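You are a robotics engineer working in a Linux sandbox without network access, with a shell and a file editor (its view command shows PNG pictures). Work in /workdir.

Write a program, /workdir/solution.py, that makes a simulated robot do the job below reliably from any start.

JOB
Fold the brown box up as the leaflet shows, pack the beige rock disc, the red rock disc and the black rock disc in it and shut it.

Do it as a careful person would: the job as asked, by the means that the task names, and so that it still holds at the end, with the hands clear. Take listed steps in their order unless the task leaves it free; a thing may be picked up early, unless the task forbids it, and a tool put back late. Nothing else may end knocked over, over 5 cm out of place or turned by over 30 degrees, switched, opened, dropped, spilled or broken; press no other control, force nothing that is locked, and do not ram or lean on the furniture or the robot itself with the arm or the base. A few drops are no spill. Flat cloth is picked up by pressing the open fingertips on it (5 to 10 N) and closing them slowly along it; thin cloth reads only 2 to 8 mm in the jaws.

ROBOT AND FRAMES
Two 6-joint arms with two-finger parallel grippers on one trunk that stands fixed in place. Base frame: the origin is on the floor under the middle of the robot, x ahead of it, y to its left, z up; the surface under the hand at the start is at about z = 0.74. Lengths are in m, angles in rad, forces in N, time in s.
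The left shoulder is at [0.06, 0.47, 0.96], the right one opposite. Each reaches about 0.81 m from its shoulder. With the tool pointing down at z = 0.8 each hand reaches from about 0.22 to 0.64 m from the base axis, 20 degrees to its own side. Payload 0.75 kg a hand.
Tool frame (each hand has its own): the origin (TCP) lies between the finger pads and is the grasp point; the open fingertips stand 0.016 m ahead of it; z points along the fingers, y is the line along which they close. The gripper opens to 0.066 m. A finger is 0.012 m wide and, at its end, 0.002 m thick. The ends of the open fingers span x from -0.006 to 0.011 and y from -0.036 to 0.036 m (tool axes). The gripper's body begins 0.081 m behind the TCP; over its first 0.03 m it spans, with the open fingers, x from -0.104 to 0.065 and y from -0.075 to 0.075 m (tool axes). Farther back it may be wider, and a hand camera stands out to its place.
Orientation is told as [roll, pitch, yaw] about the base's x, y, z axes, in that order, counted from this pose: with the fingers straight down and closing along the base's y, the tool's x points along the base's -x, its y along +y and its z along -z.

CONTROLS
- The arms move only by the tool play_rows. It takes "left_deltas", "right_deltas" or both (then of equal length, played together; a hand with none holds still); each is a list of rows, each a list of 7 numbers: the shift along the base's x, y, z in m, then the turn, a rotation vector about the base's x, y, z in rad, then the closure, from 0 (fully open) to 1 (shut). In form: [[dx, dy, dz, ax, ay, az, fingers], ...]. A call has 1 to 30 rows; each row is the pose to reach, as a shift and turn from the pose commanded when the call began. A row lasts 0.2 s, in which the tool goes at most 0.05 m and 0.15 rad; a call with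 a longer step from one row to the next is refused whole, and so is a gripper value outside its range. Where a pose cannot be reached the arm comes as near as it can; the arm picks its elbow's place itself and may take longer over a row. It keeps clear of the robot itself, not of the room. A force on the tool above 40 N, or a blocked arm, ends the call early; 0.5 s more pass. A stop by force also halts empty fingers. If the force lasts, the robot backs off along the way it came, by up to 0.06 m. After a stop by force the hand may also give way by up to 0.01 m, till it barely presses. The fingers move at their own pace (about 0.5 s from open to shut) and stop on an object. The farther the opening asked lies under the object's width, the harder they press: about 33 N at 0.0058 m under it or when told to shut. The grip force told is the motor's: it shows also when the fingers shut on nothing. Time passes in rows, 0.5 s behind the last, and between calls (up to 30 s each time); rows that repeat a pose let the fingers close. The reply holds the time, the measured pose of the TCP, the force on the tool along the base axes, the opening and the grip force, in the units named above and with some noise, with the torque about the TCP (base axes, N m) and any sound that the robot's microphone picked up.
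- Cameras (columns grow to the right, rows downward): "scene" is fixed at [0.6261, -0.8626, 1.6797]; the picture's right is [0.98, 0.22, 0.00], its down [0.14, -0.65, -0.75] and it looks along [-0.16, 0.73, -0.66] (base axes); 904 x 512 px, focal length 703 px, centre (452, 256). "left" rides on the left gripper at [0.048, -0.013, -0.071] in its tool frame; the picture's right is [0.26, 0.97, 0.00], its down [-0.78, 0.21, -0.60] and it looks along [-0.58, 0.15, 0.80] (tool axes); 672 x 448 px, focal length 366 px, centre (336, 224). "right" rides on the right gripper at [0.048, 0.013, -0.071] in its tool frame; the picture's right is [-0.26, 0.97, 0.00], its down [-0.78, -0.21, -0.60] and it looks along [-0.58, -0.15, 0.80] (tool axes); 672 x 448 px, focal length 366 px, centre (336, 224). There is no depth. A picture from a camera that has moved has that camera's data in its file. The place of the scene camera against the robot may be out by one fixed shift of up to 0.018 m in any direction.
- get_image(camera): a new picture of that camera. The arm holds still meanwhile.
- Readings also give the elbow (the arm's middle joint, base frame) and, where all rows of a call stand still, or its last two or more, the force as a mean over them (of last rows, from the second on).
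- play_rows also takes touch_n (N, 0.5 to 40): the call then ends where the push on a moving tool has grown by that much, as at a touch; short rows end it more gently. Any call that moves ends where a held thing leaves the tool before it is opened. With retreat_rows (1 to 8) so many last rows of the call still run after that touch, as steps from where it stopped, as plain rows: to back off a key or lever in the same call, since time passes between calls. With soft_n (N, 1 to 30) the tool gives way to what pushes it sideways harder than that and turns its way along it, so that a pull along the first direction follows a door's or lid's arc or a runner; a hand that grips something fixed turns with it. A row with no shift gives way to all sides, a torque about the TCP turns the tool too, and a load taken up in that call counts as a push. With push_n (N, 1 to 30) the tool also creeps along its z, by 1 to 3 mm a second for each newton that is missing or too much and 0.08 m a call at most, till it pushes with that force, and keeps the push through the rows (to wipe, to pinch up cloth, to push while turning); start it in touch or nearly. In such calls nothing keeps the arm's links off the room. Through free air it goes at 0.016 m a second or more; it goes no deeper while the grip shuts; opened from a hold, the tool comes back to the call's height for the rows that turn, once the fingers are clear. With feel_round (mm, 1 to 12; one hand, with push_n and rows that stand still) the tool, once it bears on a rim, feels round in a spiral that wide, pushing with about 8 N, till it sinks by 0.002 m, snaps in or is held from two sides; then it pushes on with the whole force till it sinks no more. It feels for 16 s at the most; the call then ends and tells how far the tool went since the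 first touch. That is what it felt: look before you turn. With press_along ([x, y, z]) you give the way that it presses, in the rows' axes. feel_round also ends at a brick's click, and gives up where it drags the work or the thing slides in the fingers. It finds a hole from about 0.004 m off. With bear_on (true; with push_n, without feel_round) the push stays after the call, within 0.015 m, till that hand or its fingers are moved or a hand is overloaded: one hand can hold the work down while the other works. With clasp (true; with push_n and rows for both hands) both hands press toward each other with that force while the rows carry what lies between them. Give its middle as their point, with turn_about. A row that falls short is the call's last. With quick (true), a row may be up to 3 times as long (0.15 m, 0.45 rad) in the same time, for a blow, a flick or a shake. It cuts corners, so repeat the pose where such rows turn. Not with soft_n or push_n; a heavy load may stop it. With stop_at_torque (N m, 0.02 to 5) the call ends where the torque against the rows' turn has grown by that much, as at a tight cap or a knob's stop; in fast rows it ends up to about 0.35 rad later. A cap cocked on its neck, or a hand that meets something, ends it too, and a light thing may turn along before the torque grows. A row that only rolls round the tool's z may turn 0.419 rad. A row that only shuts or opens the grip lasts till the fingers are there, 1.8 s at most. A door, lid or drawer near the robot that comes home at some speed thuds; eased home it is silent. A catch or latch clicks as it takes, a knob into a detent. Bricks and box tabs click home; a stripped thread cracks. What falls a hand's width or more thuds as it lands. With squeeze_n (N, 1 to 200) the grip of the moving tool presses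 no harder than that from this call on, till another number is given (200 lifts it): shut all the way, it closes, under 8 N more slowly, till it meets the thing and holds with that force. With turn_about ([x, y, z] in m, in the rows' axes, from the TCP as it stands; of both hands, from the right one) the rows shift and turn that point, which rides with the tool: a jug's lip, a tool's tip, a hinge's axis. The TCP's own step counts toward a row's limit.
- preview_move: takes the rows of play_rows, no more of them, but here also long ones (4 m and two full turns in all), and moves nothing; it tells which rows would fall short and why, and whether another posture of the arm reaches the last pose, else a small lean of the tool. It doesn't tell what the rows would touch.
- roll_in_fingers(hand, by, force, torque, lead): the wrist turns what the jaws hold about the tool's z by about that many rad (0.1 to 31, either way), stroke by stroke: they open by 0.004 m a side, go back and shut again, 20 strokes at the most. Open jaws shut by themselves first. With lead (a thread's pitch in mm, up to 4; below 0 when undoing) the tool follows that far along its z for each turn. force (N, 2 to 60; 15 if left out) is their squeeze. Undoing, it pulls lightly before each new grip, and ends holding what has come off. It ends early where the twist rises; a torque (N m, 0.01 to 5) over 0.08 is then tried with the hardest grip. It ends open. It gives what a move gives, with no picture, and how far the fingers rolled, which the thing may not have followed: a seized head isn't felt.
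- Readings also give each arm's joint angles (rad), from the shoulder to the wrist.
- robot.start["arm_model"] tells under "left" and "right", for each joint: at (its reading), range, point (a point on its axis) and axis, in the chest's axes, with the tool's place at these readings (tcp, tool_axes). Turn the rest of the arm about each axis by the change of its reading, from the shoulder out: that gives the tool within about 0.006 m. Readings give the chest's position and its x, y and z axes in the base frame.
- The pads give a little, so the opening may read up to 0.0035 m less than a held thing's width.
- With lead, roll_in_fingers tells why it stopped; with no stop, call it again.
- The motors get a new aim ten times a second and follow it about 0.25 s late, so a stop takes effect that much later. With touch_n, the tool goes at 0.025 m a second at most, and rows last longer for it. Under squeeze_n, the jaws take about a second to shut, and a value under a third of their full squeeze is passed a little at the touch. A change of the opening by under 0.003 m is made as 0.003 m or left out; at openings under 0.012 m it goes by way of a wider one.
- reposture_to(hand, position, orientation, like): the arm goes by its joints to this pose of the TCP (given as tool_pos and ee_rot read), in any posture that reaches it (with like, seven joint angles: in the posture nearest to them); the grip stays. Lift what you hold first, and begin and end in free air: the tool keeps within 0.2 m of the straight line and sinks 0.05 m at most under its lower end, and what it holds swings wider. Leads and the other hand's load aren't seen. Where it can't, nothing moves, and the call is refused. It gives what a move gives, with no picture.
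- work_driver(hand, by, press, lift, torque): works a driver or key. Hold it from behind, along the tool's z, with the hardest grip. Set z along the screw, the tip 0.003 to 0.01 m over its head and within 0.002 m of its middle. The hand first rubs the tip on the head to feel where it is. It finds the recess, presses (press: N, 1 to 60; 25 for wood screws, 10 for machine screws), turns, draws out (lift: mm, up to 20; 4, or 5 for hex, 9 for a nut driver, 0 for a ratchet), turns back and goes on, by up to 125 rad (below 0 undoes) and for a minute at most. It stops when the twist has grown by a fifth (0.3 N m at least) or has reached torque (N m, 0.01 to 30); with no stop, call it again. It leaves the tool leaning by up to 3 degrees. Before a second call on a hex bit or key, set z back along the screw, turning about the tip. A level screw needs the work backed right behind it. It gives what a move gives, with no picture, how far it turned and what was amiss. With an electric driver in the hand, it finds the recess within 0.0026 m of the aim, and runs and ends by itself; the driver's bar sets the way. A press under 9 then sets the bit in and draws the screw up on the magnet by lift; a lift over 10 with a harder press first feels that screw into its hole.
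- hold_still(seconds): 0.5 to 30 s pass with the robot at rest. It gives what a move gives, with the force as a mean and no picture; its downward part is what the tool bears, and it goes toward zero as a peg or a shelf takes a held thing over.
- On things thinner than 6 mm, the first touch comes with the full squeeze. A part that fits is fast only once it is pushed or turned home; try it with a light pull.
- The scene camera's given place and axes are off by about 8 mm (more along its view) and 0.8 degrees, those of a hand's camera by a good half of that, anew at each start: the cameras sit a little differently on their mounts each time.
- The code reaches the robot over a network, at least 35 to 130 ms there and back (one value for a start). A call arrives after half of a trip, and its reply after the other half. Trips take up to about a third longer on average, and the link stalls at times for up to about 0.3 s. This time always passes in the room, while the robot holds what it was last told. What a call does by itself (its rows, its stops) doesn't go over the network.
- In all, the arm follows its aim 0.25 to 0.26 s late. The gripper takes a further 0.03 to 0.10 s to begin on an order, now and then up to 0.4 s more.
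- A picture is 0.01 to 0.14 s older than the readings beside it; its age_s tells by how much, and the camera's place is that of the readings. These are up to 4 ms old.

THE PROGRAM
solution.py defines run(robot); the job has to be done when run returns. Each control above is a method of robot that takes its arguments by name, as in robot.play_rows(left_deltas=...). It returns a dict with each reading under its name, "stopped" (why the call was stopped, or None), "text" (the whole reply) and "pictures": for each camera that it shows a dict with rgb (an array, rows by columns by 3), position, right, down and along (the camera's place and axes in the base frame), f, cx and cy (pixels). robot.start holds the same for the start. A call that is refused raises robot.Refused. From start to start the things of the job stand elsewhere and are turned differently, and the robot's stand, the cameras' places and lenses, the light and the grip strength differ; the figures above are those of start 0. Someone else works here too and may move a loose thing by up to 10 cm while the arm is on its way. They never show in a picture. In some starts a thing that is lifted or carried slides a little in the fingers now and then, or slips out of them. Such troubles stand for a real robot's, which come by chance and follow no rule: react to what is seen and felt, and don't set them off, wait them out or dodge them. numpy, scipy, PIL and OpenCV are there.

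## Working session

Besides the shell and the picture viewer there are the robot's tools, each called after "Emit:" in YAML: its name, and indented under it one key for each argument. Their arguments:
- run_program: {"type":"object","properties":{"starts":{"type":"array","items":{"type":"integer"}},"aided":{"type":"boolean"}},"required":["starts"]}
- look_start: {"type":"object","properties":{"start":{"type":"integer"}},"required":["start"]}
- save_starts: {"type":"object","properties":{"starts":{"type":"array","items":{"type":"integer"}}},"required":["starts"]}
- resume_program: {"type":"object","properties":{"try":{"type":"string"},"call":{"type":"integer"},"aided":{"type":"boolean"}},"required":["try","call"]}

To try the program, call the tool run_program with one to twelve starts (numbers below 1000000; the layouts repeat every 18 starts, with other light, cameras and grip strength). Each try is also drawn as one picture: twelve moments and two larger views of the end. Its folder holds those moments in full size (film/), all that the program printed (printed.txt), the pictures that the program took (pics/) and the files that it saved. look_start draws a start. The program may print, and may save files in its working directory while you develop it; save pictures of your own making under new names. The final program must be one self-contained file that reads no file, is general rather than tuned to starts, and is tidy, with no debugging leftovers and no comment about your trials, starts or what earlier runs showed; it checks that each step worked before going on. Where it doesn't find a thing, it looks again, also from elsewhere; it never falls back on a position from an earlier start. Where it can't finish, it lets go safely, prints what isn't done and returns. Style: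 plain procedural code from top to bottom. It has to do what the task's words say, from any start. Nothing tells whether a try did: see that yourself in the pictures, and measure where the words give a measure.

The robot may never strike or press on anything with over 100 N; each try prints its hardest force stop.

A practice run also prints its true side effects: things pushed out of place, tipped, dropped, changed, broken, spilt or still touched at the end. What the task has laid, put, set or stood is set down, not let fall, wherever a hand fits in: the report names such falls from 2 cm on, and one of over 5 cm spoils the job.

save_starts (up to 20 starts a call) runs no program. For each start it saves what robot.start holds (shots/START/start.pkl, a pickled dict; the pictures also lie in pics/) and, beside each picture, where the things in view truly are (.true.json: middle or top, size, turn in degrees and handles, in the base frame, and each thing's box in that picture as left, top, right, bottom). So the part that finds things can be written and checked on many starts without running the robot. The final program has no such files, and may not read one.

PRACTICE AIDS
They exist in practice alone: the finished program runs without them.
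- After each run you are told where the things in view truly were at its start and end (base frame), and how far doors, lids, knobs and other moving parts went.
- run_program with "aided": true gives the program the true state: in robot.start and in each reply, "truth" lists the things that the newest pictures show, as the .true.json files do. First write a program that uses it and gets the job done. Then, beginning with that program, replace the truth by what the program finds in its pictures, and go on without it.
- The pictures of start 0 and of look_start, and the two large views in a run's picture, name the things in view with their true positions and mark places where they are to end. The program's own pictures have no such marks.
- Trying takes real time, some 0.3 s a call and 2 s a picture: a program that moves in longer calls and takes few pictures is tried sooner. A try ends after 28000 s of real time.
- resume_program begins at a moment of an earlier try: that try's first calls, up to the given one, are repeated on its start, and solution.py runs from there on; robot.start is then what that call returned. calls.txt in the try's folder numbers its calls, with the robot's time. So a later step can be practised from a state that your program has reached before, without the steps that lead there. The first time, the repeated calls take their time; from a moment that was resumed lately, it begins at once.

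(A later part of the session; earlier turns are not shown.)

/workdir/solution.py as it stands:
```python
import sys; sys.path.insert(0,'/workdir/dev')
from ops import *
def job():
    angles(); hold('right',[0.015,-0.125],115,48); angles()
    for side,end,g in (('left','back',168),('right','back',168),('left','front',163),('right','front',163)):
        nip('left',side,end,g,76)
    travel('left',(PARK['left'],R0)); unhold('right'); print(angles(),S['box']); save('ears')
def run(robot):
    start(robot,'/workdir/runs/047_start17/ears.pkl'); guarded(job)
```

```bash
cd /workdir && ls && ls dev && wc -l dev/*.py solution.py && cat dev/lib.py
```

```text
dev
last.sh
pics
runs
shots
solution.py
start0
v
__pycache__
boxm.py
kin.py
lay.pkl
lib.py
ops.py
pnp.pkl
rect.py
t1.py
t2.py
t20.py
t21.py
t3.py
t30.py
t31.py
t32.py
t4.py
t40.py
t41.py
t5.py
t6.py
t7.py
t8.py
t9.py
  116 dev/boxm.py
   33 dev/kin.py
  271 dev/lib.py
  216 dev/ops.py
   17 dev/rect.py
   14 dev/t1.py
   26 dev/t2.py
   19 dev/t20.py
   22 dev/t21.py
   34 dev/t3.py
   25 dev/t30.py
   14 dev/t31.py
   10 dev/t32.py
   23 dev/t4.py
   10 dev/t40.py
   14 dev/t41.py
   31 dev/t5.py
    5 dev/t6.py
   24 dev/t7.py
   22 dev/t8.py
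    7 dev/t9.py
    9 solution.py
  962 total
import pickle, os, re
from boxm import *
from scipy.optimize import least_squares
np.set_printoptions(precision=4,suppress=True,linewidth=200)
HANDS=('left','right'); SIDE={'left':1,'right':-1}
TIP=np.array([0.003,0,0.016]); OPEN=0.066
FRIC=np.array([2,13.5,5.5,2.5,2.5,2])*1e-3
GIVE=np.array([0,3,1.8,12,6,70])*1e-3
def sag(h,q):
    p,R,P,A=fk(ARM[h],q); t=np.zeros(6)
    for j,m,c in [(1,0.79,P[1]*0.3+P[2]*0.7),(2,0.32,P[2]*.45+P[3]*.55),(3,0.41,P[3]*.5+P[4]*.5),(4,0.115,P[4]+R[:,2]*0.047),(5,0.6,P[4]+R[:,2]*0.11-R[:,0]*0.01)]:
        t[:j+1]+=(np.cross(c-P[:j+1],[0,0,-9.81*m])*A[:j+1]).sum(1)
    return t*GIVE
S=dict(); LOG=[]
def Rx(a): return rodr([1,0,0],a)
def Ry(a): return rodr([0,1,0],a)
def Rz(a): return rodr([0,0,1],a)
def wrap(a): return (a+np.pi)%(2*np.pi)-np.pi
def aik(h,p,R,near=None):
    s=SIDE[h]; w=p-0.1998*R[:,2]-[0.06,0.47*s,0.96]; L1,L2,b=0.30586,0.2999,np.arctan2(0.0596,0.3)
    az=np.arctan2(w[1],w[0]); r=np.hypot(w[0],w[1]); d=np.linalg.norm(w); dd=np.clip(d,0.05,L1+L2-1e-4)
    q2=np.pi/2-np.arctan2(w[2],r)-np.arccos((L1**2+dd**2-L2**2)/(2*L1*dd))-b
    q3=np.pi-np.arccos((L1**2+L2**2-dd**2)/(2*L1*L2))+b
    M=(Rz(az)@Ry(q2+q3-np.pi/2)).T@R@ARM[h]['R'].T
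    q5=np.arccos(np.clip(M[0,0],-1,1)); a4=np.arctan2(M[1,0],-M[2,0]); a6=np.arctan2(M[0,1],M[0,2])
    q=np.array([-s*az,q2,q3,-s*a4,q5,-s*a6]); alt=np.r_[q[:3],wrap(q[3]+np.pi),-q5,wrap(q[5]+np.pi)]
    if near is not None and np.abs(alt-near).sum()<np.abs(q-near).sum(): q=alt
    rg=ARM[h]['rng']
    return q,min((q-rg[:,0]).min(),(rg[:,1]-q).min(),(L1+L2-d)*10)
def start(robot,state=None):
    S.update(robot=robot,r=robot.start,n=0)
    if state and os.path.exists(state): S.update(pickle.load(open(state,'rb')))
    else:
        S.update(cal={h:np.zeros(12) for h in HANDS},scene=np.zeros(6),ang={},box=None,grip={h:0. for h in HANDS},
          cmd={h:(np.array(robot.start[h+'_tool_pos']),R0.copy()) for h in HANDS},bias={h:np.zeros(6) for h in HANDS},last=robot.start)
        S['aim']={h:tool(h) for h in HANDS}; S['dir']={h:np.zeros(6) for h in HANDS}
        S['cmd']={h:(fk(ARM[h],joints(h)-sag(h,joints(h)))[0],R0.copy()) for h in HANDS}
def save(name):
    S['last']={k:v for k,v in S['last'].items() if k!='pictures'}
    pickle.dump({k:v for k,v in S.items() if k not in('robot','r')},open(name+'.pkl','wb')); print('SAVED',name,'t',S['last']['t'],'calls',S['n'])
def joints(h,r=None):
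    r=r or S['last']; return np.array(r[h+'_joint angles'])[J6]
def tool(h,q=None,cal=None):
    cal=S['cal'][h] if cal is None else cal
    return fk(ARM[h],(joints(h) if q is None else q)+cal[:6])[:2]
def call(name,**kw):
    r=getattr(S['robot'],name)(**kw); S['n']+=1
    if 't' in r and 'left_tool_pos' in r: S['last']=r
    return r
def picture(c):
    r=call('get_image',camera=c); pic=r['pictures'][c]; pic['name']=c; pic['truth']=r.get('truth')
    if c!='scene':
        pic['q']=joints(c); p,R,_,_=fk(ARM[c],pic['q']); c0=camof(pic); pic['mount']=(R.T@(c0[0]-p),R.T@c0[1])
    return pic
def camera(pic,cal=None):
    c=pic['name']
    if c=='scene':
        x=S['scene'] if cal is None else cal; c0=camof(pic); return c0[0]+x[:3],expm(x[3:])@c0[1]
    x=S['cal'][c] if cal is None else cal; p,R=tool(c,pic['q'],x)
    return p+R@(pic['mount'][0]+x[6:9]),R@expm(x[9:12])@pic['mount'][1]
# ---- motion
def between(a,b,step,turn=0.09):
    d=b[0]-a[0]; w=logm(b[1]@a[1].T); n=int(max(1,np.ceil(np.linalg.norm(d)/step),np.ceil(np.linalg.norm(w)/turn)))
    return [(a[0]+d*k/n,expm(w*k/n)@a[1]) for k in range(1,n+1)]
def play(paths,grips=None,ff=1.0,**kw):
    """paths: hand -> list of true TCP poses, one for each row"""
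    n=max(len(p) for p in paths.values()); plan={}
    for h,path in paths.items():
        path=list(path)+[path[-1]]*(n-len(path)); q0=aik(h,*S['aim'][h],joints(h))[0]; out=[]
        g=(grips or {}).get(h,S['grip'][h]); g=[g]*n if np.isscalar(g) else list(g)+[g[-1]]*(n-len(g))
        for T,gk in zip(path,g):
            q,room=aik(h,*T,q0)
            if room<0: print('!! out of reach',h,T[0],q,room)
            S['dir'][h]=np.clip(S['dir'][h]+(q-q0)/0.003,-1,1); q0=q
            out.append((fk(ARM[h],q-S['cal'][h][:6]-sag(h,q)+S['bias'][h]+ff*FRIC*S['dir'][h])[:2],gk,T))
        plan[h]=out
    for i in range(0,n,30):
        rows={}
        for h,out in plan.items():
            p0,Ra=S['cmd'][h]; rows[h+'_deltas']=[[*map(float,C[0]-p0),*map(float,logm(C[1]@Ra.T)),float(g)] for C,g,_ in out[i:i+30]]
        r=call('play_rows',**rows,**kw)
        for h,out in plan.items(): S['cmd'][h],S['grip'][h],S['aim'][h]=out[:i+30][-1]
        if not r['stopped']:
            for h in HANDS: LOG.append((h,aik(h,*S['cmd'][h],joints(h))[0],joints(h),np.r_[r[h+'_ft_force'],r[h+'_torque']],S['dir'][h].copy(),S.get('tag',''),np.array(r[h+'_tool_pos'])))
        extra=[l for l in r['text'].split('\n') if not l.startswith(('t:','left_','right_','chest','left joints','right joints','stops so far','stopped in'))]
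        if r['stopped'] or extra: print('  >>',r['stopped'],extra)
        if r['stopped']:
            for h in plan: S['cmd'][h]=fk(ARM[h],joints(h))[:2]; S['aim'][h]=tool(h)
            break
    return r
def go(h,T,grip=None,step=0.035,**kw):
    path=between(S['aim'][h],T,step)
    return play({h:path+[T]*1},None if grip is None else {h:grip},**kw)
def err(h):
    p,R=tool(h); return p-S['aim'][h][0]
def qerr(h): return aik(h,*S['aim'][h],joints(h))[0]-S['cal'][h][:6]-joints(h)
def learn(h,gain=0.5):
    S['bias'][h]=S['bias'][h]+gain*np.clip(qerr(h),-0.02,0.02)
def settle(h,tol=0.0012,n=3):
    for k in range(n):
        if np.linalg.norm(err(h))<tol: break
        e=qerr(h); d=S['dir'][h]; new=np.where(abs(e)>0.002,np.sign(e),d)
        S['bias'][h]=S['bias'][h]+0.7*np.where(new*d>0,e,0.5*e); S['dir'][h]=new
        play({h:[S['aim'][h]]*2})
    return err(h)
# ---- box frame
def B(p):
    b=S['box']; return Rz(b[2])@np.asarray(p,float)+[b[0],b[1],0.74]
def toB(p):
    b=S['box']; return Rz(-b[2])@(p-[b[0],b[1],0.74])
def dirB(v): return Rz(S['box'][2])@np.asarray(v,float)
def axes(z,y):
    z=unit(z); y=unit(np.asarray(y,float)-z*np.dot(y,z)); return np.c_[np.cross(y,z),y,z]
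def lean(az,tilt):
    a,t=np.radians([az,tilt]); return np.array([np.cos(a)*np.sin(t),np.sin(a)*np.sin(t),-np.cos(t)])
def hdir(az): a=np.radians(az); return np.array([np.cos(a),np.sin(a),0])
def at(p,R,y=0):
    """pose with the fingertip (at tool y) on the box point p; R in box axes"""
    Rw=Rz(S['box'][2])@R; return B(p)-Rw@(TIP+[0,y,0]),Rw
def tipB(h,y=0):
    p,R=tool(h); return toB(p+R@(TIP+[0,y,0]))
def true_state(pic,show=True):
    out={}
    for t in pic['truth'] or []:
        if 'now' in t: out[t['name'][10:]]=t['now']
        if t['name']=='brown box': out['box']=t['centre']+[t['yaw'],t['tilt']]
    if show: print('   truth',{k:v for k,v in out.items() if k=='box' or abs(v)>0.5})
    return out
# ---- calibration
def calibrate(pics):
    F=frames(S['box'],{}); obs=[]; b0=np.array(S['box'])
    for pic in pics:
        cam,O,res,H=pnp(pic,coarse(pic,camera(pic),F),F)
        if H is None or len(O)<60 or np.median(abs(res))>0.5: print('bad view',pic['name'],len(O)); continue
        C=np.linalg.inv(H)*1.0+np.diag([0.0004**2]*3+[0.0015**2]*3)
        obs.append((pic,cam,np.linalg.cholesky(np.linalg.inv(C)).T))
    sig=np.r_[[0.03,0.015,0.02,0.05,0.03,0.04,.004,.004,.004,.007,.007,.002]*2,[.02]*3,[.015]*3,1,1,1]
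    def res(x):
        Q=Rz(x[32]); o=np.r_[b0[:2],0]; out=[]
        for pic,cam,W in obs:
            c=camera(pic,{'left':x[:12],'right':x[12:24],'scene':x[24:30]}[pic['name']])
            out.append(W@np.r_[Q.T@(c[0]-o-[x[30],x[31],0])+o-cam[0],logm(Q.T@c[1]@cam[1].T)])
        return np.r_[np.concatenate(out),x/sig]
    x=least_squares(res,np.zeros(33),loss='soft_l1',f_scale=2,x_scale=sig).x
    S['cal']={'left':x[:12],'right':x[12:24]}; S['scene']=x[24:30]; S['box']=b0+x[30:]
    print('calibrated',len(obs),'rms',np.sqrt(np.mean(res(x)[:-33]**2)),'box',S['box'][:2],np.degrees(S['box'][2]))
    for h in HANDS: S['aim'][h]=fk(ARM[h],aik(h,*S['aim'][h],joints(h))[0]+S['cal'][h][:6])[:2]; print(h,np.degrees(x[:6] if h=='left' else x[12:18]))
PARK={'left':np.array([0.33,0.36,1.05]),'right':np.array([0.35,-0.36,1.05])}
def path_ok(h,a,b,q):
    for T in between(a,b,0.03):
        q,room=aik(h,*T,q)
        if room<0.08 or q[4]<0.25: return None
    return q
def survey(nv=8):
    play({h:between(S['aim'][h],(PARK[h],R0),0.035) for h in HANDS})
    pics=[picture('scene')]; b=true_state(pics[0])['box']; S['box']=np.array([b[0],b[1],np.radians(b[3])])
    rng=np.random.default_rng(1); c=B([0,0,0]); Y=dirB([0,1,0])
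    for h in HANDS:
        n=0; s=SIDE[h]; cam=np.array([0.048,-0.013*s,-0.071]); look=unit(unit([-0.577,0.153*s,0.802])-0.2*np.array([-.776,.205*s,-.596]))
        while n<nv:
            R=Rz(rng.uniform(-1.2,1.2)+(0.2 if s>0 else 0.9))@rpy([rng.uniform(-.6,.6),rng.uniform(-.4,.7),0])
            p=c+Y*rng.uniform(0,0.1)-R@look*rng.uniform(0.2,0.32)-R@cam
            if p[2]<0.82 or p[0]<0.25 or (p-R[:,2]*0.12)[0]<0.28 or (p-c)@Y>0.15 or (p-R[:,2]*0.15-c)@Y>0.15: continue
            if path_ok(h,S['aim'][h],(p,R),joints(h)) is None: continue
            go(h,(p,R)); e0=err(h); pics.append(picture(h)); n+=1
            print(h,'err',e0*1e3,S['bias'][h]*1e3); learn(h,0.35)
        go(h,(PARK[h],R0))
    calibrate(pics)
def truebox(pic):
    """box pose from truth pivots (finer than the rounded yaw)"""
    T={t['name']:t for t in pic['truth']}; A=[];Bv=[]
    for n,p in (('brown box',(0,0)),('brown box right side',(.0965,0)),('brown box left side',(-.0965,0)),('brown box front wall',(0,-.0615)),('brown box back wall',(0,.0615))):
        if n in T: A.append(p); Bv.append(T[n].get('pivot',T[n]['centre'])[:2])
    A=np.array(A);Bv=np.array(Bv); a=A-A.mean(0); b=Bv-Bv.mean(0)
    y=np.arctan2((a[:,0]*b[:,1]-a[:,1]*b[:,0]).sum(),(a*b).sum()) if len(A)>2 else np.radians(T['brown box']['yaw'])
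    return np.r_[Bv.mean(0)-Rz(y)[:2,:2]@A.mean(0),y]
def show(h,tag='',cam='scene',y=0,upd=False):
    st=''
    if cam:
        pic=picture(cam); st=true_state(pic,False); st={k:v for k,v in st.items() if k=='box' or abs(v)>0.5}
        if upd: S['box']=truebox(pic)+S.get('boxoff',0)
    print(S['n'],tag,h[0],'tip',np.round(tipB(h,y)*1e3,1),'err',np.round(Rz(-S['box'][2])@err(h)*1e3,1),'F',np.round(Rz(-S['box'][2])@S['last'][h+'_ft_force'],1),st)
    return st
# ---- motion, second version: rows carry a grip and a force
STIFF=np.array([57,265,227,50,55,25.])
TH=0.0026
def Step(T,grip=None,F=None,y=0): return dict(T=T,grip=grip,F=F,y=y)

class Trouble(Exception): pass
def _hull():
    pts=[(sx*(0.008+0.022*k),sy*(0.021+0.029*k),0.095*k) for k in np.linspace(0,1,9) for sx in (1,-1) for sy in (1,-1)]
    pts+=[(sx*0.018,y,d) for d in (0.092,0.116) for sx in (1,-1) for y in (-0.072,-0.036,0,0.036,0.072)]
    pts+=[(-0.103,y,d) for y in (-0.024,0.024) for d in (0.124,0.15)]+[(0.054,y,d) for y in (-0.02,0.02) for d in (0.094,0.12)]
    P=np.array(pts); return np.c_[P[:,:2],0.016-P[:,2]]
HULL=_hull()
BALLS=np.array([(0,s*.033,0.003,0.004) for s in (1,-1)]+[(0,s*.036,.03,.013) for s in (1,-1)]+[(x,s*.04,.062,.015) for s in (1,-1) for x in (-.013,.013)]
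  +[(x,y,.11,.018) for x in (-.012,.012) for y in (-.06,-.02,.02,.06)]+[(-.085,0,.135,.036),(-.05,0,.15,.025),(.05,0,.10,.022),(0,0,.15,.036),(0,0,.18,.04),(0,0,.216,.045)])
def balls(h,T):
    q=aik(h,*T)[0]; P=fk(ARM[h],q)[2]; k=np.array([[.25],[.5],[.75],[1]])
    return np.vstack([T[0]+np.c_[BALLS[:,:2],0.016-BALLS[:,2]]@T[1].T,P[4]+(P[2]-P[4])*k]),np.r_[BALLS[:,3],[0.04]*4]
def gap(TL,TR):
    (a,ra),(b,rb)=balls('left',TL),balls('right',TR)
    return (np.linalg.norm(a[:,None]-b,axis=2)-ra[:,None]-rb).min()
OTHER={'left':'right','right':'left'}
def room(h,T): return min(rooms(h,T))
def rooms(h,T):
    """smallest reserve of a pose, 1 = enough"""
    q,lim=aik(h,*T); P=T[0]+HULL@T[1].T; dz=np.maximum(np.maximum(0.780-P[:,2],P[:,2]-0.837),0)
    plate=(P[:,0]+5*dz-0.1766).min()
    return (lim/0.06,(q[4]-0.12)/0.15,(plate-0.002)/0.012,(2.7-abs(q[3]))/0.3,gap(*[T,S['aim'][OTHER[h]]][::SIDE[h]])/0.025)
def drive(paths,**kw):
    n=max(len(p) for p in paths.values()); plan={h:[] for h in paths}; prev={h:S['cmd'][h] for h in paths}
    S.setdefault('spring',{}); S.setdefault('lost',set()); g=dict(S['grip']); qn={h:aik(h,*S['aim'][h])[0] for h in paths}
    for k in range(n):
        C={}
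        for h,path in paths.items():
            s=path[min(k,len(path)-1)]; s=s if isinstance(s,dict) else Step(s)
            q,lim=aik(h,*s['T'])
            if lim<0 or abs(q-qn[h]).max()>1.2: raise Trouble('out of reach %s %s %s %s'%(h,s['T'][0],q,qn[h]))
            qs=q.copy()
            if s['F'] is not None:
                p,R,P,A=fk(ARM[h],q); qs+=jac(p+R@(TIP+[0,s['y'],0]),P,A)[:3].T@s['F']/STIFF
            S['dir'][h]=np.clip(S['dir'][h]+(qs-S['spring'].get(h,qn[h]))/0.003,-1,1); S['spring'][h]=qs; qn[h]=q
            C[h]=fk(ARM[h],qs-S['cal'][h][:6]-sag(h,q)+S['bias'][h]+FRIC*S['dir'][h])[:2]
            if s['grip'] is not None: g[h]=s['grip']
            S['aim'][h]=s['T']
        m=max(len(between(prev[h],C[h],0.048,0.145)) for h in paths)
        for h in paths:
            d=C[h][0]-prev[h][0]; w=logm(C[h][1]@prev[h][1].T)
            plan[h]+=[((prev[h][0]+d*i/m,expm(w*i/m)@prev[h][1]),g[h]) for i in range(1,m+1)]; prev[h]=C[h]
    n=len(next(iter(plan.values()))); i=0
    while i<n:
        rows={}
        for h,out in plan.items():
            p0,Ra=S['cmd'][h]; rows[h+'_deltas']=[[*map(float,C[0]-p0),*map(float,logm(C[1]@Ra.T)),float(np.clip(gk,0,1))] for C,gk in out[i:i+30]]
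        r=call('play_rows',**rows,**kw)
        for h,out in plan.items():
            S['cmd'][h],S['grip'][h]=out[i:i+30][-1]
            if not r['stopped']: LOG.append((h,aik(h,*S['cmd'][h],joints(h))[0],joints(h),np.r_[r[h+'_ft_force'],r[h+'_torque']],S['dir'][h].copy()))
        extra=[l for l in r['text'].split('\n') if not l.startswith(('t:','left_','right_','chest','left joints','right joints','stops so far','stopped in'))]
        if r['stopped'] or extra: print('  >>',r['stopped'],extra)
        if r['stopped']:
            for h in plan: S['cmd'][h]=fk(ARM[h],joints(h)-sag(h,joints(h)))[:2]; S['lost'].add(h)
            if 'left the tool' in r['stopped']:
                i+=int(re.search(r'row (\d+)',r['stopped']).group(1)); continue
            for h in plan: S['aim'][h]=tool(h); S['spring'].pop(h)
        if r['stopped'] or 'out of reach' in r['text'] or min(joints(h)[4] for h in plan)<0: raise Trouble('stopped')
        i+=30
    return r
def move(h,T,grip=None,step=0.035,F=None,y=0,**kw):
    return drive({h:[Step(t,grip,F,y) for t in between(S['aim'][h],T,step)+[T]]},**kw)
def route(h,T,high):
    a=S['aim'][h]; up=lambda T:(np.r_[T[0][:2],max(T[0][2],0.74+high)],T[1]); A,Z=up(a),up(T)
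    qa,qz=aik(h,*A)[0],aik(h,*Z)[0]; n=int(max(np.linalg.norm(Z[0]-A[0])/0.04,abs(qz-qa).max()/0.14))+1; mid=[]
    for k in np.linspace(0,1,n+1)[1:-1]:
        p,R=fk(ARM[h],qa+(qz-qa)*k)[:2]; mid.append((np.r_[p[:2],max(p[2],A[0][2]+(Z[0][2]-A[0][2])*k)],R))
    return between(a,A,0.03)+mid+[Z]+between(Z,T,0.025)+[T]
def travel(h,T,grip=None,high=0.09):
    path=route(h,T,high); return drive({h:[Step(t,grip if k>2 else None) for k,t in enumerate(path)]},squeeze_n=200)
def trim(h,tol=0.0012,n=3):
    for k in range(n):
        if np.linalg.norm(err(h))<tol: break
        e=np.clip(qerr(h),-0.02,0.02); d=S['dir'][h]; new=np.where(abs(e)>0.002,np.sign(e),d)
        S['bias'][h]=S['bias'][h]+0.7*np.where(new*d>0,e,0.5*e); S['dir'][h]=new
        drive({h:[S['aim'][h]]*2})
    return err(h)
def sync(h):
    p,R=S['cmd'][h]; call('reposture_to',hand=h,position=list(map(float,p)),orientation=list(map(float,Rot.from_matrix(R@R0.T).as_euler('xyz'))))
def width(h): return S['last'][h+'_grip_width']
def tilt_of(h):
    y=tool(h)[1][:,1]; return np.degrees(np.arcsin(y[2]))
```

```bash
cd /workdir && cat dev/ops.py
```

```text
from lib import *
UP=np.array([0,0,1.])
CREASE={'left':([-0.0965,0,0],[-1,0,0],0.0433),'right':([0.0965,0,0],[1,0,0],0.0433),
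 'left wing':([-0.092,0.173,0],[-1,0,0],0.0349),'right wing':([0.092,0.173,0],[1,0,0],0.0349),
 'flap':([0,0.218,0],[0,1,0],0.0345),'inner':([0.0,-0.1055,0],[0,-1,0],0.0473)}
def plane_pose(c,x,z,t,y,s,psi=0):
    """fingertip (tool offset y outward) at x outside the crease and z over the table; t: lean inward"""
    hinge,out=np.array(c[0],float),np.array(c[1],float); t=np.radians(t)
    u=out*np.cos(t)+UP*np.sin(t); zz=out*np.sin(t)-UP*np.cos(t)
    R=rodr(u,np.radians(psi))@axes(zz,s*u)
    return at(hinge+out*x+UP*z,R,s*y)
def angles(cam='scene'):
    pic=picture(cam); st=true_state(pic,False)
    if any(t['name']=='brown box' for t in pic['truth']): S['box']=truebox(pic)
    old=S.setdefault('true',{}); new={k:v for k,v in st.items() if k!='box' and abs(v-old.get(k,0))>0.7}; old.update(new)
    return new
def rep(h,tag,c=None,s=1,cam=None):
    w=width(h); st=angles(cam) if cam else ''
    f=(lambda p:np.array([(p-np.array(c[0]))@np.array(c[1]),p[2]])*1e3) if c else (lambda p:p*1e3)
    print(S['n'],tag,'in',f(tipB(h,-s*w/2)).round(1),'out',f(tipB(h,s*w/2)).round(1),'w %.1f/%.0fN'%(w*1e3,S['last'][h+'_finger_force']),'t %.1f'%(s*tilt_of(h)),'F',(Rz(-S['box'][2])@S['last'][h+'_ft_force']).round(0),(qerr(h)*1e3).round(0),st)


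def best(h,options,poses,cost=lambda o:0):
    def score(o):
        Ts=poses(*o); q=np.array([aik(h,*T)[0] for T in Ts])
        return min(1,min(room(h,T) for T in Ts))*3-cost(o)-0.05*abs(q[:,5]).max()-3*(abs(np.diff(q,axis=0)).max()>2)
    o=max(options,key=score); r=min(room(h,T) for T in poses(*o))
    if r<0: raise Trouble('no room %s %.1f'%(o,r))
    return o
def edge_of(L,d):
    th=np.radians(d); return np.array([L*np.cos(th)+HALF*np.sin(th),L*np.sin(th)-HALF*np.cos(th)-HALF])
def pinch_path(L,a,th0,goal,tmax=37):
    """(angle, lean, opening) along one stroke"""
    hgt=max(edge_of(L,th0)[1],0); out=[]
    def stick(d):
        e=edge_of(L,d)+[a,0]; return np.degrees(np.arctan2(e[1],e[0])-np.arcsin(min(1,hgt/np.linalg.norm(e))))
    through=th0>15 and stick(tmax+57)<tmax
    for d in np.arange(th0,goal+0.1,0.5):
        t=min(tmax,max(stick(d),tmax*(d-th0)/max(105-th0,25))) if through else stick(d)
        if t>tmax: break
        e=edge_of(L,d)+[a,0]; u=np.array([np.cos(np.radians(t)),np.sin(np.radians(t))]); n=np.array([np.sin(np.radians(d)),-np.cos(np.radians(d))])
        if e@u<0.003: break
        out.append((d,t,e@u if d<90+t else (a*n[0]-HALF*n[1]+HALF)/(u@n)))
    return np.array(out)
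def thin(path,dt=2.6,dw=0.0015):
    keep=[path[0]]
    for p in path[1:-1]:
        if abs(p[1]-keep[-1][1])>min(dt,0.8+0.4*len(keep)) or abs(p[2]-keep[-1][2])>dw: keep.append(p)
    return np.array(keep+[path[-1]])
def pinch(h,name,th0,goal,N=20,hold=2,H1=10):
    c=CREASE[name]; L=c[2]; flat=th0<6; a=min(0.061-edge_of(L,th0)[0],L+0.004,0.040 if name=='inner' else 1); t0=-3. if flat else 1.
    P=lambda t,w,z=TH,s=1,psi=0:plane_pose(c,-a-0.001,z,t,-(w/2+(0.002 if t>0 else 0.001)),s,psi)
    s,psi=best(h,[(s,psi) for s in (1,-1) for psi in range(-25,26,5)],lambda s,psi:[P(t,0.06,TH,s,psi) for t in (-3,12,24,31,37)],lambda o:0.03*abs(o[1]))
    z0=TH+0.003*abs(np.sin(np.radians(psi)))
    Q=lambda t,w,z=z0:P(t,w,z,s,psi); y=lambda w:-s*w/2
    travel(h,Q(t0,OPEN,0.012+L*np.sin(np.radians(th0))),0,0.07); learn(h); trim(h)
    F=np.array([0,0,-N]); T=Q(t0,OPEN); w0=a+edge_of(L,th0)[0]
    drive({h:[Step(t) for t in between(S['aim'][h],T,0.004)]+[Step(T,0,F*k,y(OPEN)) for k in (0.3,0.6,1,1)]})
    got=S['last'][h+'_ft_force'][2]; F=F*np.clip(1+0.8*(22-got)/N,0.4,1.5)
    drive({h:[Step(Q(t0,w0),1-(w0-0.008)/OPEN,F,y(w0))]*6},squeeze_n=H1 if flat else 5)
    dw=np.clip(width(h)-w0+(0.0015 if flat else 0.0007),-0.005,0.004); path=thin(pinch_path(L,a+dw,th0,goal)); through=path[-1,0]>100
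    print(name,'from',th0,'a %.1f%+.1f'%(a*1e3,dw*1e3),'s',s,'psi',psi,'N',got,'end',path[-1])
    row=lambda th,t,w,under,k=1:Step(Q(t,min(w,OPEN)),1-min(w-under,OPEN)/OPEN,F*k,y(w))
    if through: drive({h:[row(*p,0.001) for p in path]+[row(*path[-1],0.002)]*hold},squeeze_n=11)
    else: drive({h:[row(*p,0.006) for p in path]+[row(*path[-1],0.006)]*hold},squeeze_n=H1 if flat else 5)
    rep(h,'top',c,s,'scene')
    rest=0.6*(path[-1,0]-12); back=[p for p in path[::-1] if p[0]>rest-4][::2]
    dw=np.clip(width(h)-path[-1,2],-0.006,0.003)+0.002; t,w=back[-1][1:]
    drive({h:[Step(S['aim'][h],None,F*0.4,y(path[-1,2]))]*2+[row(th,t,w+dw,0,0.4) for th,t,w in back]+[row(0,t,w+dw+k*0.004,0,0.2) for k in (1,2,3)]})
    p,R=S['aim'][h]; move(h,(p+UP*0.05,R),step=0.015); st=angles(); print('   rest',st)
    return st
def carry(h,name,th,pose,Y=0.0):
    c=CREASE[name]; c=(np.array(c[0])+[0,Y,0],c[1],c[2]); a=np.radians(th); r=c[2]-0.022; b0=S['box'].copy()
    def G(s,psi,k=0,r=r):
        S['box']=b0+(pose-b0)*k; T=plane_pose(c,r*np.cos(a),HALF+0.001+r*np.sin(a),th-90,0,s,psi); S['box']=b0; return T
    s,psi=best(h,[(s,psi) for s in (1,-1) for psi in range(-30,31,10)],lambda s,psi:[G(s,psi,k) for k in (0,.5,1)],lambda o:0.02*abs(o[1]))
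    travel(h,G(s,psi,0,0.06),0.55); learn(h); move(h,G(s,psi),step=0.015); drive({h:[Step(G(s,psi),1)]*4},squeeze_n=20)
    rows=[G(s,psi,k) for k in np.linspace(0,1,int(np.linalg.norm((pose-b0)*[1,1,0.15])/0.008)+2)]
    drive({h:rows+rows[-1:]}); drive({h:[Step(rows[-1],0.55)]*3}); move(h,G(s,psi,1,0.08),step=0.02)
    st=angles(); print('carried',S['box']-pose,st)
TRUE={'left':'left side','right':'right side','left wing':'left lid wing','right wing':'right lid wing','flap':'lid flap','inner':'inner wall'}
def fold(h,name,goal,want,tries=4,th=0):
    for k in range(tries):
        pinch(h,name,th,goal); st=S['true']; th=st.get(TRUE[name],0)+(st.get('wall top',0) if name=='inner' else 0)
        if th>want: break
    return th
def guarded(f):
    try: f()
    except Trouble as e: print('TROUBLE',e)
    pickle.dump(LOG,open('log.pkl','wb'))

def panel_frame(name,ang):
    R,t=frames([0,0,0],{k:np.radians(v) for k,v in ang.items()})[name]; return R,t-[0,0,0.74]
def ear(h,side,end,goal=168,th0=0):
    name=side+' '+end+' ear'; sx=1 if side=='right' else -1; sy=1 if end=='back' else -1; a0=S['true'][side+' side']
    def G(th,s,l,up=0.0):
        A=a0+(87-a0)*min(1,max(th,0)/40); p=panel_frame(name,{side:A,name:th}); p=p[0]@[sx*(0.0965+0.024),sy*(0.0583+0.031),0]+p[1]+UP*up
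        R=panel_frame(name,{side:88,name:th})[0]
        return at(p,axes(R@[-sx*np.cos(l),sy*np.sin(l),0],s*R[:,2]))
    s,l=best(h,[(s,np.radians(l)) for s in (1,-1) for l in (-10,0,10,20)],lambda s,l:[G(th0,s,l,0.04)]+[G(t,s,l) for t in np.linspace(th0,goal,6)],lambda o:abs(o[1]))
    travel(h,G(th0,s,l,0.035),0.5); learn(h); move(h,G(th0,s,l),step=0.012); trim(h); drive({h:[Step(G(th0,s,l),1)]*4},squeeze_n=16); b0=S['box'].copy()
    drive({h:[Step(G(t,s,l),1) for t in [th0,*np.linspace(th0,goal,22),goal]]})
    rep(h,name+' s%d l%.1f'%(s,l),cam='left'); d=S['box']-b0; print('   moved',d*[1e3,1e3,57.3]); S['box']=b0
    rest=0.6*(goal-16); drive({h:[Step(G(t,s,l),1) for t in np.linspace(goal,rest,10)]+[G(rest,s,l)]})
    drive({h:[Step(G(rest,s,l),0.65)]*3}); move(h,G(rest,s,l,0.06),step=0.02); print('   rest',angles('left'))
def hold(h,p,az,tilt,w=0.05,N=12,s=None):
    def P(s,z=0): return at(np.r_[p,TH+z],axes(lean(az,tilt),s*hdir(az+90)))
    (s,)=best(h,[(1,),(-1,)] if s is None else [(s,)],lambda s:[P(s),P(s,0.05)])
    travel(h,P(s,0.012),1-w/OPEN); learn(h); trim(h); T=P(s)
    drive({h:[Step(t) for t in between(S['aim'][h],T,0.004)]+[Step(T,None,-UP*N*k) for k in (0.3,0.6,1,1)]}); rep(h,'hold s%d'%s)
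def unhold(h,park=True):
    p,R=S['aim'][h]; drive({h:[Step((p,R))]*2+between((p,R),(p+UP*0.08,R),0.015)})
    if park: travel(h,(PARK[h],R0),0)
HOME=np.array([0.345,0.135,np.radians(-35)])
def yz_pose(X,y,z,t,w,s,psi=0):
    """upper fingertip at (y,z) mm, leaning t degrees toward the front, opening w mm"""
    R=axes(lean(90,t),s*np.array([0,np.cos(np.radians(t)),np.sin(np.radians(t))]))
    return at([X,y*1e-3,z*1e-3],rodr(s*R[:,1],np.radians(psi))@R,s*w*0.5e-3)
def dense(way,d=4.,dt=2.5):
    way=np.array(way,float); out=[]
    for a,b in zip(way[:-1],way[1:]):
        n=int(max(np.linalg.norm((b-a)[:2])/d,abs(b[2]-a[2])/dt,abs(b[3]-a[3])/6))+1; out+=[a+(b-a)*k/n for k in range(1,n+1)]
    return out
def yzrep(h,s,tag='',cam='scene'):
    w=width(h); st=angles(cam) if cam else ''
    print(S['n'],tag,'up',(tipB(h,s*w/2)*1e3).round(1),'low',(tipB(h,-s*w/2)*1e3).round(1),'w %.1f/%.0fN'%(w*1e3,S['last'][h+'_finger_force']),'t %.1f'%(s*tilt_of(h)),'F',(Rz(-S['box'][2])@S['last'][h+'_ft_force']).round(0),st)
def drag(pose,h='left',N=14):
    b0=S['box'].copy()
    def G(az,tilt,k,z=0):
        S['box']=b0+(pose-b0)*k; T=at([-0.111,0.172,TH+z],rodr(hdir(az),np.radians(tilt))@axes(-UP,hdir(az))); S['box']=b0; return T
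    o=best(h,[(az,t) for az in (90,270) for t in (-15,0,15)],lambda *o:[G(*o,k) for k in (0,.5,1)],lambda o:0.03*abs(o[1]))
    travel(h,G(*o,0,0.012),0); learn(h); trim(h); F=-UP*N; T=G(*o,0)
    rows=[Step(G(*o,k),0,F) for k in np.linspace(0,1,int(np.linalg.norm((pose-b0)*[1,1,0.2])/0.006)+2)]
    drive({h:[Step(t) for t in between(S['aim'][h],T,0.004)]+[Step(T,0,F*k) for k in (0.3,0.6,1)]+rows+rows[-1:]}); rep(h,'drag')
    drive({h:[Step(G(*o,1))]*2+[G(*o,1,z) for z in (0.01,0.03,0.06)]}); angles(); print('dragged',o,S['box']-pose)
def sweep(h,name,th0,goal=166,into=0.002):
    c=CREASE[name]; L=c[2]; e0=edge_of(L,th0)+[0,TH]; z0=max(0.002,e0[1]-0.02); r0=min(z0+0.85*(L-e0[1]),L-0.014)
    def tip(th):
        a=np.radians(th)
        if th<90: e=edge_of(L,th)+[0,TH]; return e[0]-into*(90-th)/(90-th0),z0+(r0-z0)*(e[1]-e0[1])/(L+HALF-e0[1])
        r=r0+(L-0.011-r0)*(th-90)/(goal-90); return r*np.cos(a)+HALF*np.sin(a),HALF+r*np.sin(a)-HALF*np.cos(a)
    P=lambda p,s,psi:plane_pose(c,p[0],p[1]+0.003*abs(np.sin(np.radians(psi))),0,OPEN/2,s,psi)
    first=(e0[0]+0.008,z0); rest=0.6*(goal-14)
    s,psi=best(h,[(s,psi) for s in (1,-1) for psi in range(-25,26,5)],lambda s,psi:[P(p,s,psi) for p in (first,(first[0],0.06),tip(90),tip(goal))],lambda o:0.03*abs(o[1]))
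    travel(h,P((first[0],z0+0.01),s,psi),0); learn(h); trim(h); b0=S['box'].copy()
    rows=[first,(e0[0]+0.003,z0)]+[tip(t) for t in np.linspace(th0,goal,26)]+[tip(goal)]*2
    drive({h:[P(p,s,psi) for p in rows]}); rep(h,'swept',c,s,'scene'); print('   moved',(S['box']-b0)*[1e3,1e3,57.3]); S['box']=b0
    x,z=tip(rest)
    drive({h:[P(p,s,psi) for p in [tip(t) for t in np.linspace(goal,rest,14)]+[(x+0.004,z),(x+0.009,z),(x+0.012,z+0.02),(x+0.012,z+0.045)]]}); print('   rest',angles())
def trace(h,way,cuts,X=0.04,s=1,psi=20,cam='scene',**kw):
    i=0
    for j in cuts:
        rows=[Step(yz_pose(X,*p,s,psi),1-p[3]/66) for p in dense(way[i:j+1])]; i=j
        drive({h:rows+rows[-1:]},**kw); yzrep(h,s,np.round(way[j]),cam)
def prefold(goal=100,X=0.045):
    h='right'; hold('left',[-0.012,-0.078],-90,36,0.0,20,None)
    arc=lambda D,r:(-105-r*np.cos(np.radians(D))-1.3*np.sin(np.radians(D)),1.3+r*np.sin(np.radians(D))-1.3*np.cos(np.radians(D)),45,0)
    way=[(-165,8,45,0),(-160,2,45,0),(-150,2,45,0),(-143,9,45,0),(-133,19,45,0)]+[arc(D,r) for D,r in ((55,32),(70,31),(85,30),(goal,30))]
    back=[arc(D,29) for D in (80,60,42)]+[(-135,18,45,0)]
    travel(h,yz_pose(X,*way[0],1,20),1); learn(h); trim(h)
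    trace(h,way+back,(8,12),X,squeeze_n=20); unhold('left',False)
ROLL2=[(-135,18,45,0),(-122,19,45,0),(-112,24,45,0),(-105,31,45,0),(-94,42,45,0),(-77,49,45,0),(-63,51,42,0),(-62,51,40,32),(-54,47.5,40,28),(-44,45,33,31),(-34,40,24,34),(-32,31,15,33.5),(-37,22,10,28),(-45,17,8,19.5),(-54,15,8,8)]
def brace(h='left',w=0.044,t=7,N=20,Y=0.026):
    """inner fingertip on the floor, outer pad against the left side"""
    c=(np.array([-0.0965,Y,0]),[-1,0,0]); tr=np.radians(t); x=HALF-0.0015+(0.044-TH)*np.tan(tr)-w/np.cos(tr)
    P=lambda s,psi,z=0,w2=w:plane_pose(c,x,TH+z,t,-w2/2,s,psi)
    s,psi=best(h,[(s,psi) for s in (1,-1) for psi in (-10,-5,5,10) if dirB([0,1,0])@P(s,psi)[1][:,2]<0],lambda s,psi:[P(s,psi),P(s,psi,0.05,OPEN)],lambda o:-0.01*abs(o[1])+(dirB([0,1,0])@P(*o)[1][:,0]>0))
    travel(h,P(s,psi,0.012,OPEN),0); learn(h); trim(h); F=-UP*N; T=P(s,psi,0,OPEN)
    drive({h:[Step(t) for t in between(S['aim'][h],T,0.004)]+[Step(T,0,F*k,-s*OPEN/2) for k in (0.3,0.6,1,1)]})
    def close():
        drive({h:[Step(P(s,psi,0,v),1-v/OPEN,F,-s*v/2) for v in [*np.linspace(OPEN,w,6),w]]},squeeze_n=200); rep(h,'brace s%d psi%d'%(s,psi),c,s,'scene')
    return close
ROLL=[(-165,8,45,0),(-160,2,45,0),(-150,2,45,0),(-143,10,45,0),(-134,22,45,0),(-127,37,45,0),(-116,50,45,0),(-104,61,45,0),(-89,69,45,0),(-72,74,45,0),(-54,75,43,0),(-38,73,42,0),(-37,72,42,46),(-30,66,45,52),(-25,54,36,49),(-24,44,26,45),(-28,32,16,38),(-35,22,10,30),(-45,17,8,19.5),(-54,15,8,8)]
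def crease(h,name,th0,goal=151,N=17,dwell=12):
    """second half of a sweep, from a panel that already stands"""
    c=CREASE[name]
    def tip(th,r=0.034):
        a=np.radians(th); return r*np.cos(a)+HALF*np.sin(a),HALF+r*np.sin(a)-HALF*np.cos(a)
    P=lambda p,s,psi:plane_pose(c,p[0],p[1]+0.003*abs(np.sin(np.radians(psi))),0,OPEN/2,s,psi)
    s,psi=best(h,[(s,psi) for s in (1,-1) for psi in range(-25,26,5)],lambda s,psi:[P(p,s,psi) for p in ((0.022,0.03),(0.022,0.06),tip(90),tip(goal))],lambda o:0.03*abs(o[1]))
    Q=lambda p:P(p,s,psi)
    travel(h,Q((0.024,0.04)),0); learn(h); trim(h)
    drive({h:[Q(p) for p in [(0.022,0.03),(0.016,0.028)]+[tip(t,0.028+0.006*(t-th0)/(136-th0)) for t in np.linspace(th0,136,12)]]+[Step(Q(tip(136+(goal-136)*k)),0,-UP*N*k,s*OPEN/2) for k in (.25,.5,.75,1,1)]})
    call('hold_still',seconds=dwell); rep(h,'creased',c,s,'scene')
    drive({h:[Step(Q(tip(goal)))]+[Q(p) for p in [tip(t) for t in np.linspace(goal,110,6)]+[(tip(110)[0],0.06)]]}); print('   rest',angles())
def carry2(h,pose,under=None,name='left',th=88,Y=0.0):
    c=CREASE[name]; c=(np.array(c[0])+[0,Y,0],c[1],c[2]); a=np.radians(th); r=c[2]-0.022; b0=S['box'].copy()
    def G(s,psi,k=0,r=r,up=0):
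        S['box']=b0+(pose-b0)*k; T=plane_pose(c,r*np.cos(a),HALF+0.001+r*np.sin(a),th-90,0,s,psi)
        Q=rodr(dirB([-1,0,0]),up*np.radians(5)); o=B([0,0.252,0]); S['box']=b0; return o+Q@(T[0]-o)+UP*0.004*up,Q@T[1]
    s,psi=best(h,[(s,psi) for s in (1,-1) for psi in range(-30,31,10)],lambda s,psi:[G(s,psi,k) for k in (0,.5,1)],lambda o:0.02*abs(o[1]))
    travel(h,G(s,psi,0,0.06),0.55); learn(h); move(h,G(s,psi),step=0.015); drive({h:[Step(G(s,psi),1)]*4},squeeze_n=30)
    rows=[G(s,psi,k) for k in np.linspace(0,1,int(np.linalg.norm((pose-b0)*[1,1,0.15])/0.008)+2)]
    drive({h:rows+rows[-1:]}); angles(); print('carried',S['box']-pose); b1=S['box'].copy()
    if under:
        drive({h:[G(s,psi,1,r,k) for k in (.25,.5,.75,1,1)]}); pic=picture('scene'); print([(t['name'],t['centre'],t.get('tilt')) for t in pic['truth'] if t['name'] in('brown box','brown box inner wall')])
        S['box']=b1; under(); drive({h:[G(s,psi,1,r,k) for k in (.75,.5,.25,0,0)]})
    drive({h:[Step(G(s,psi,1),0.55)]*3}); move(h,G(s,psi,1,0.08),step=0.02)
    st=angles(); print('carried',S['box']-pose,st)
def nip(h,side,end,goal=163,th0=60):
    sy=1 if end=='back' else -1; L=0.0504 if sy>0 else 0.0557; name=side+' '+end+' ear'; g=np.radians(180-goal)
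    def P(v,w,u,z,s,psi):
        c=CREASE[side]; return plane_pose((np.array(c[0])+[0,sy*(0.0583+v),0],c[1]),u,z,0,w/2,s,psi)
    w1=L*np.sin(g)+TH; v0=0.014+0.047/np.tan(np.radians(max(th0-8,40))); v1=0.004-L*np.cos(g)
    way=np.array([(v0,.044,.005),(0.01,.044,.005),(-.012,.043,.004),(-.026,.039,.003),(v1+.008,.031,.002),(v1,w1,.001)])
    s,psi=best(h,[(s,psi) for s in (1,-1) for psi in range(-15,16,5)],lambda s,psi:[P(*p,z,s,psi) for p in way[[0,2,5]] for z in (0.02,0.06)],lambda o:0.03*abs(o[1]))
    travel(h,P(*way[0],0.052,s,psi),1-way[0,1]/OPEN,0.07); learn(h); trim(h)
    pts=[a+(b-a)*k/n for a,b in zip(way[:-1],way[1:]) for n in [int(abs(b-a).max()/0.005)+1] for k in range(1,n+1)]
    row=lambda p,z=0.02:Step(P(*p,z,s,psi),1-p[1]/OPEN)
    drive({h:[row(way[0],z) for z in (0.04,0.03,0.02)]+[row(p) for p in pts+pts[-1:]*3]}); rep(h,name+' s%d psi%d w%.1f'%(s,psi,w1*1e3),cam=h)
    back=[p for p in pts[::-1] if p[0]<0.02]
    drive({h:[row(p) for p in back[::2]+back[-1:]]+[row(back[-1],z) for z in (0.03,0.045,0.06,0.07)]}); print('   rest',angles(h))
LIFT=[(-146,7,50),(-143,14,50),(-135,28,50),(-125,41,48),(-113,53,45),(-99,63,42),(-84,70,40),(-70,73,38)]
def low(p,w=26):
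    t=np.radians(p[2]); return (p[0]+w*np.cos(t),p[1]+w*np.sin(t),p[2],w)
ROLL3=[(-128,38,45,0),(-116,50,42,0),(-104,61,38,10),(-89,68,33,35),(-72,72,28,58),(-54,73,25,58),(-39,70,25,56),(-30,63,25,54),(-26,55,22,50),(-25,45,18,46),(-27,33,12,41),(-33,24,6,34),(-43,18,2,23),(-53,16,0,8)]
```

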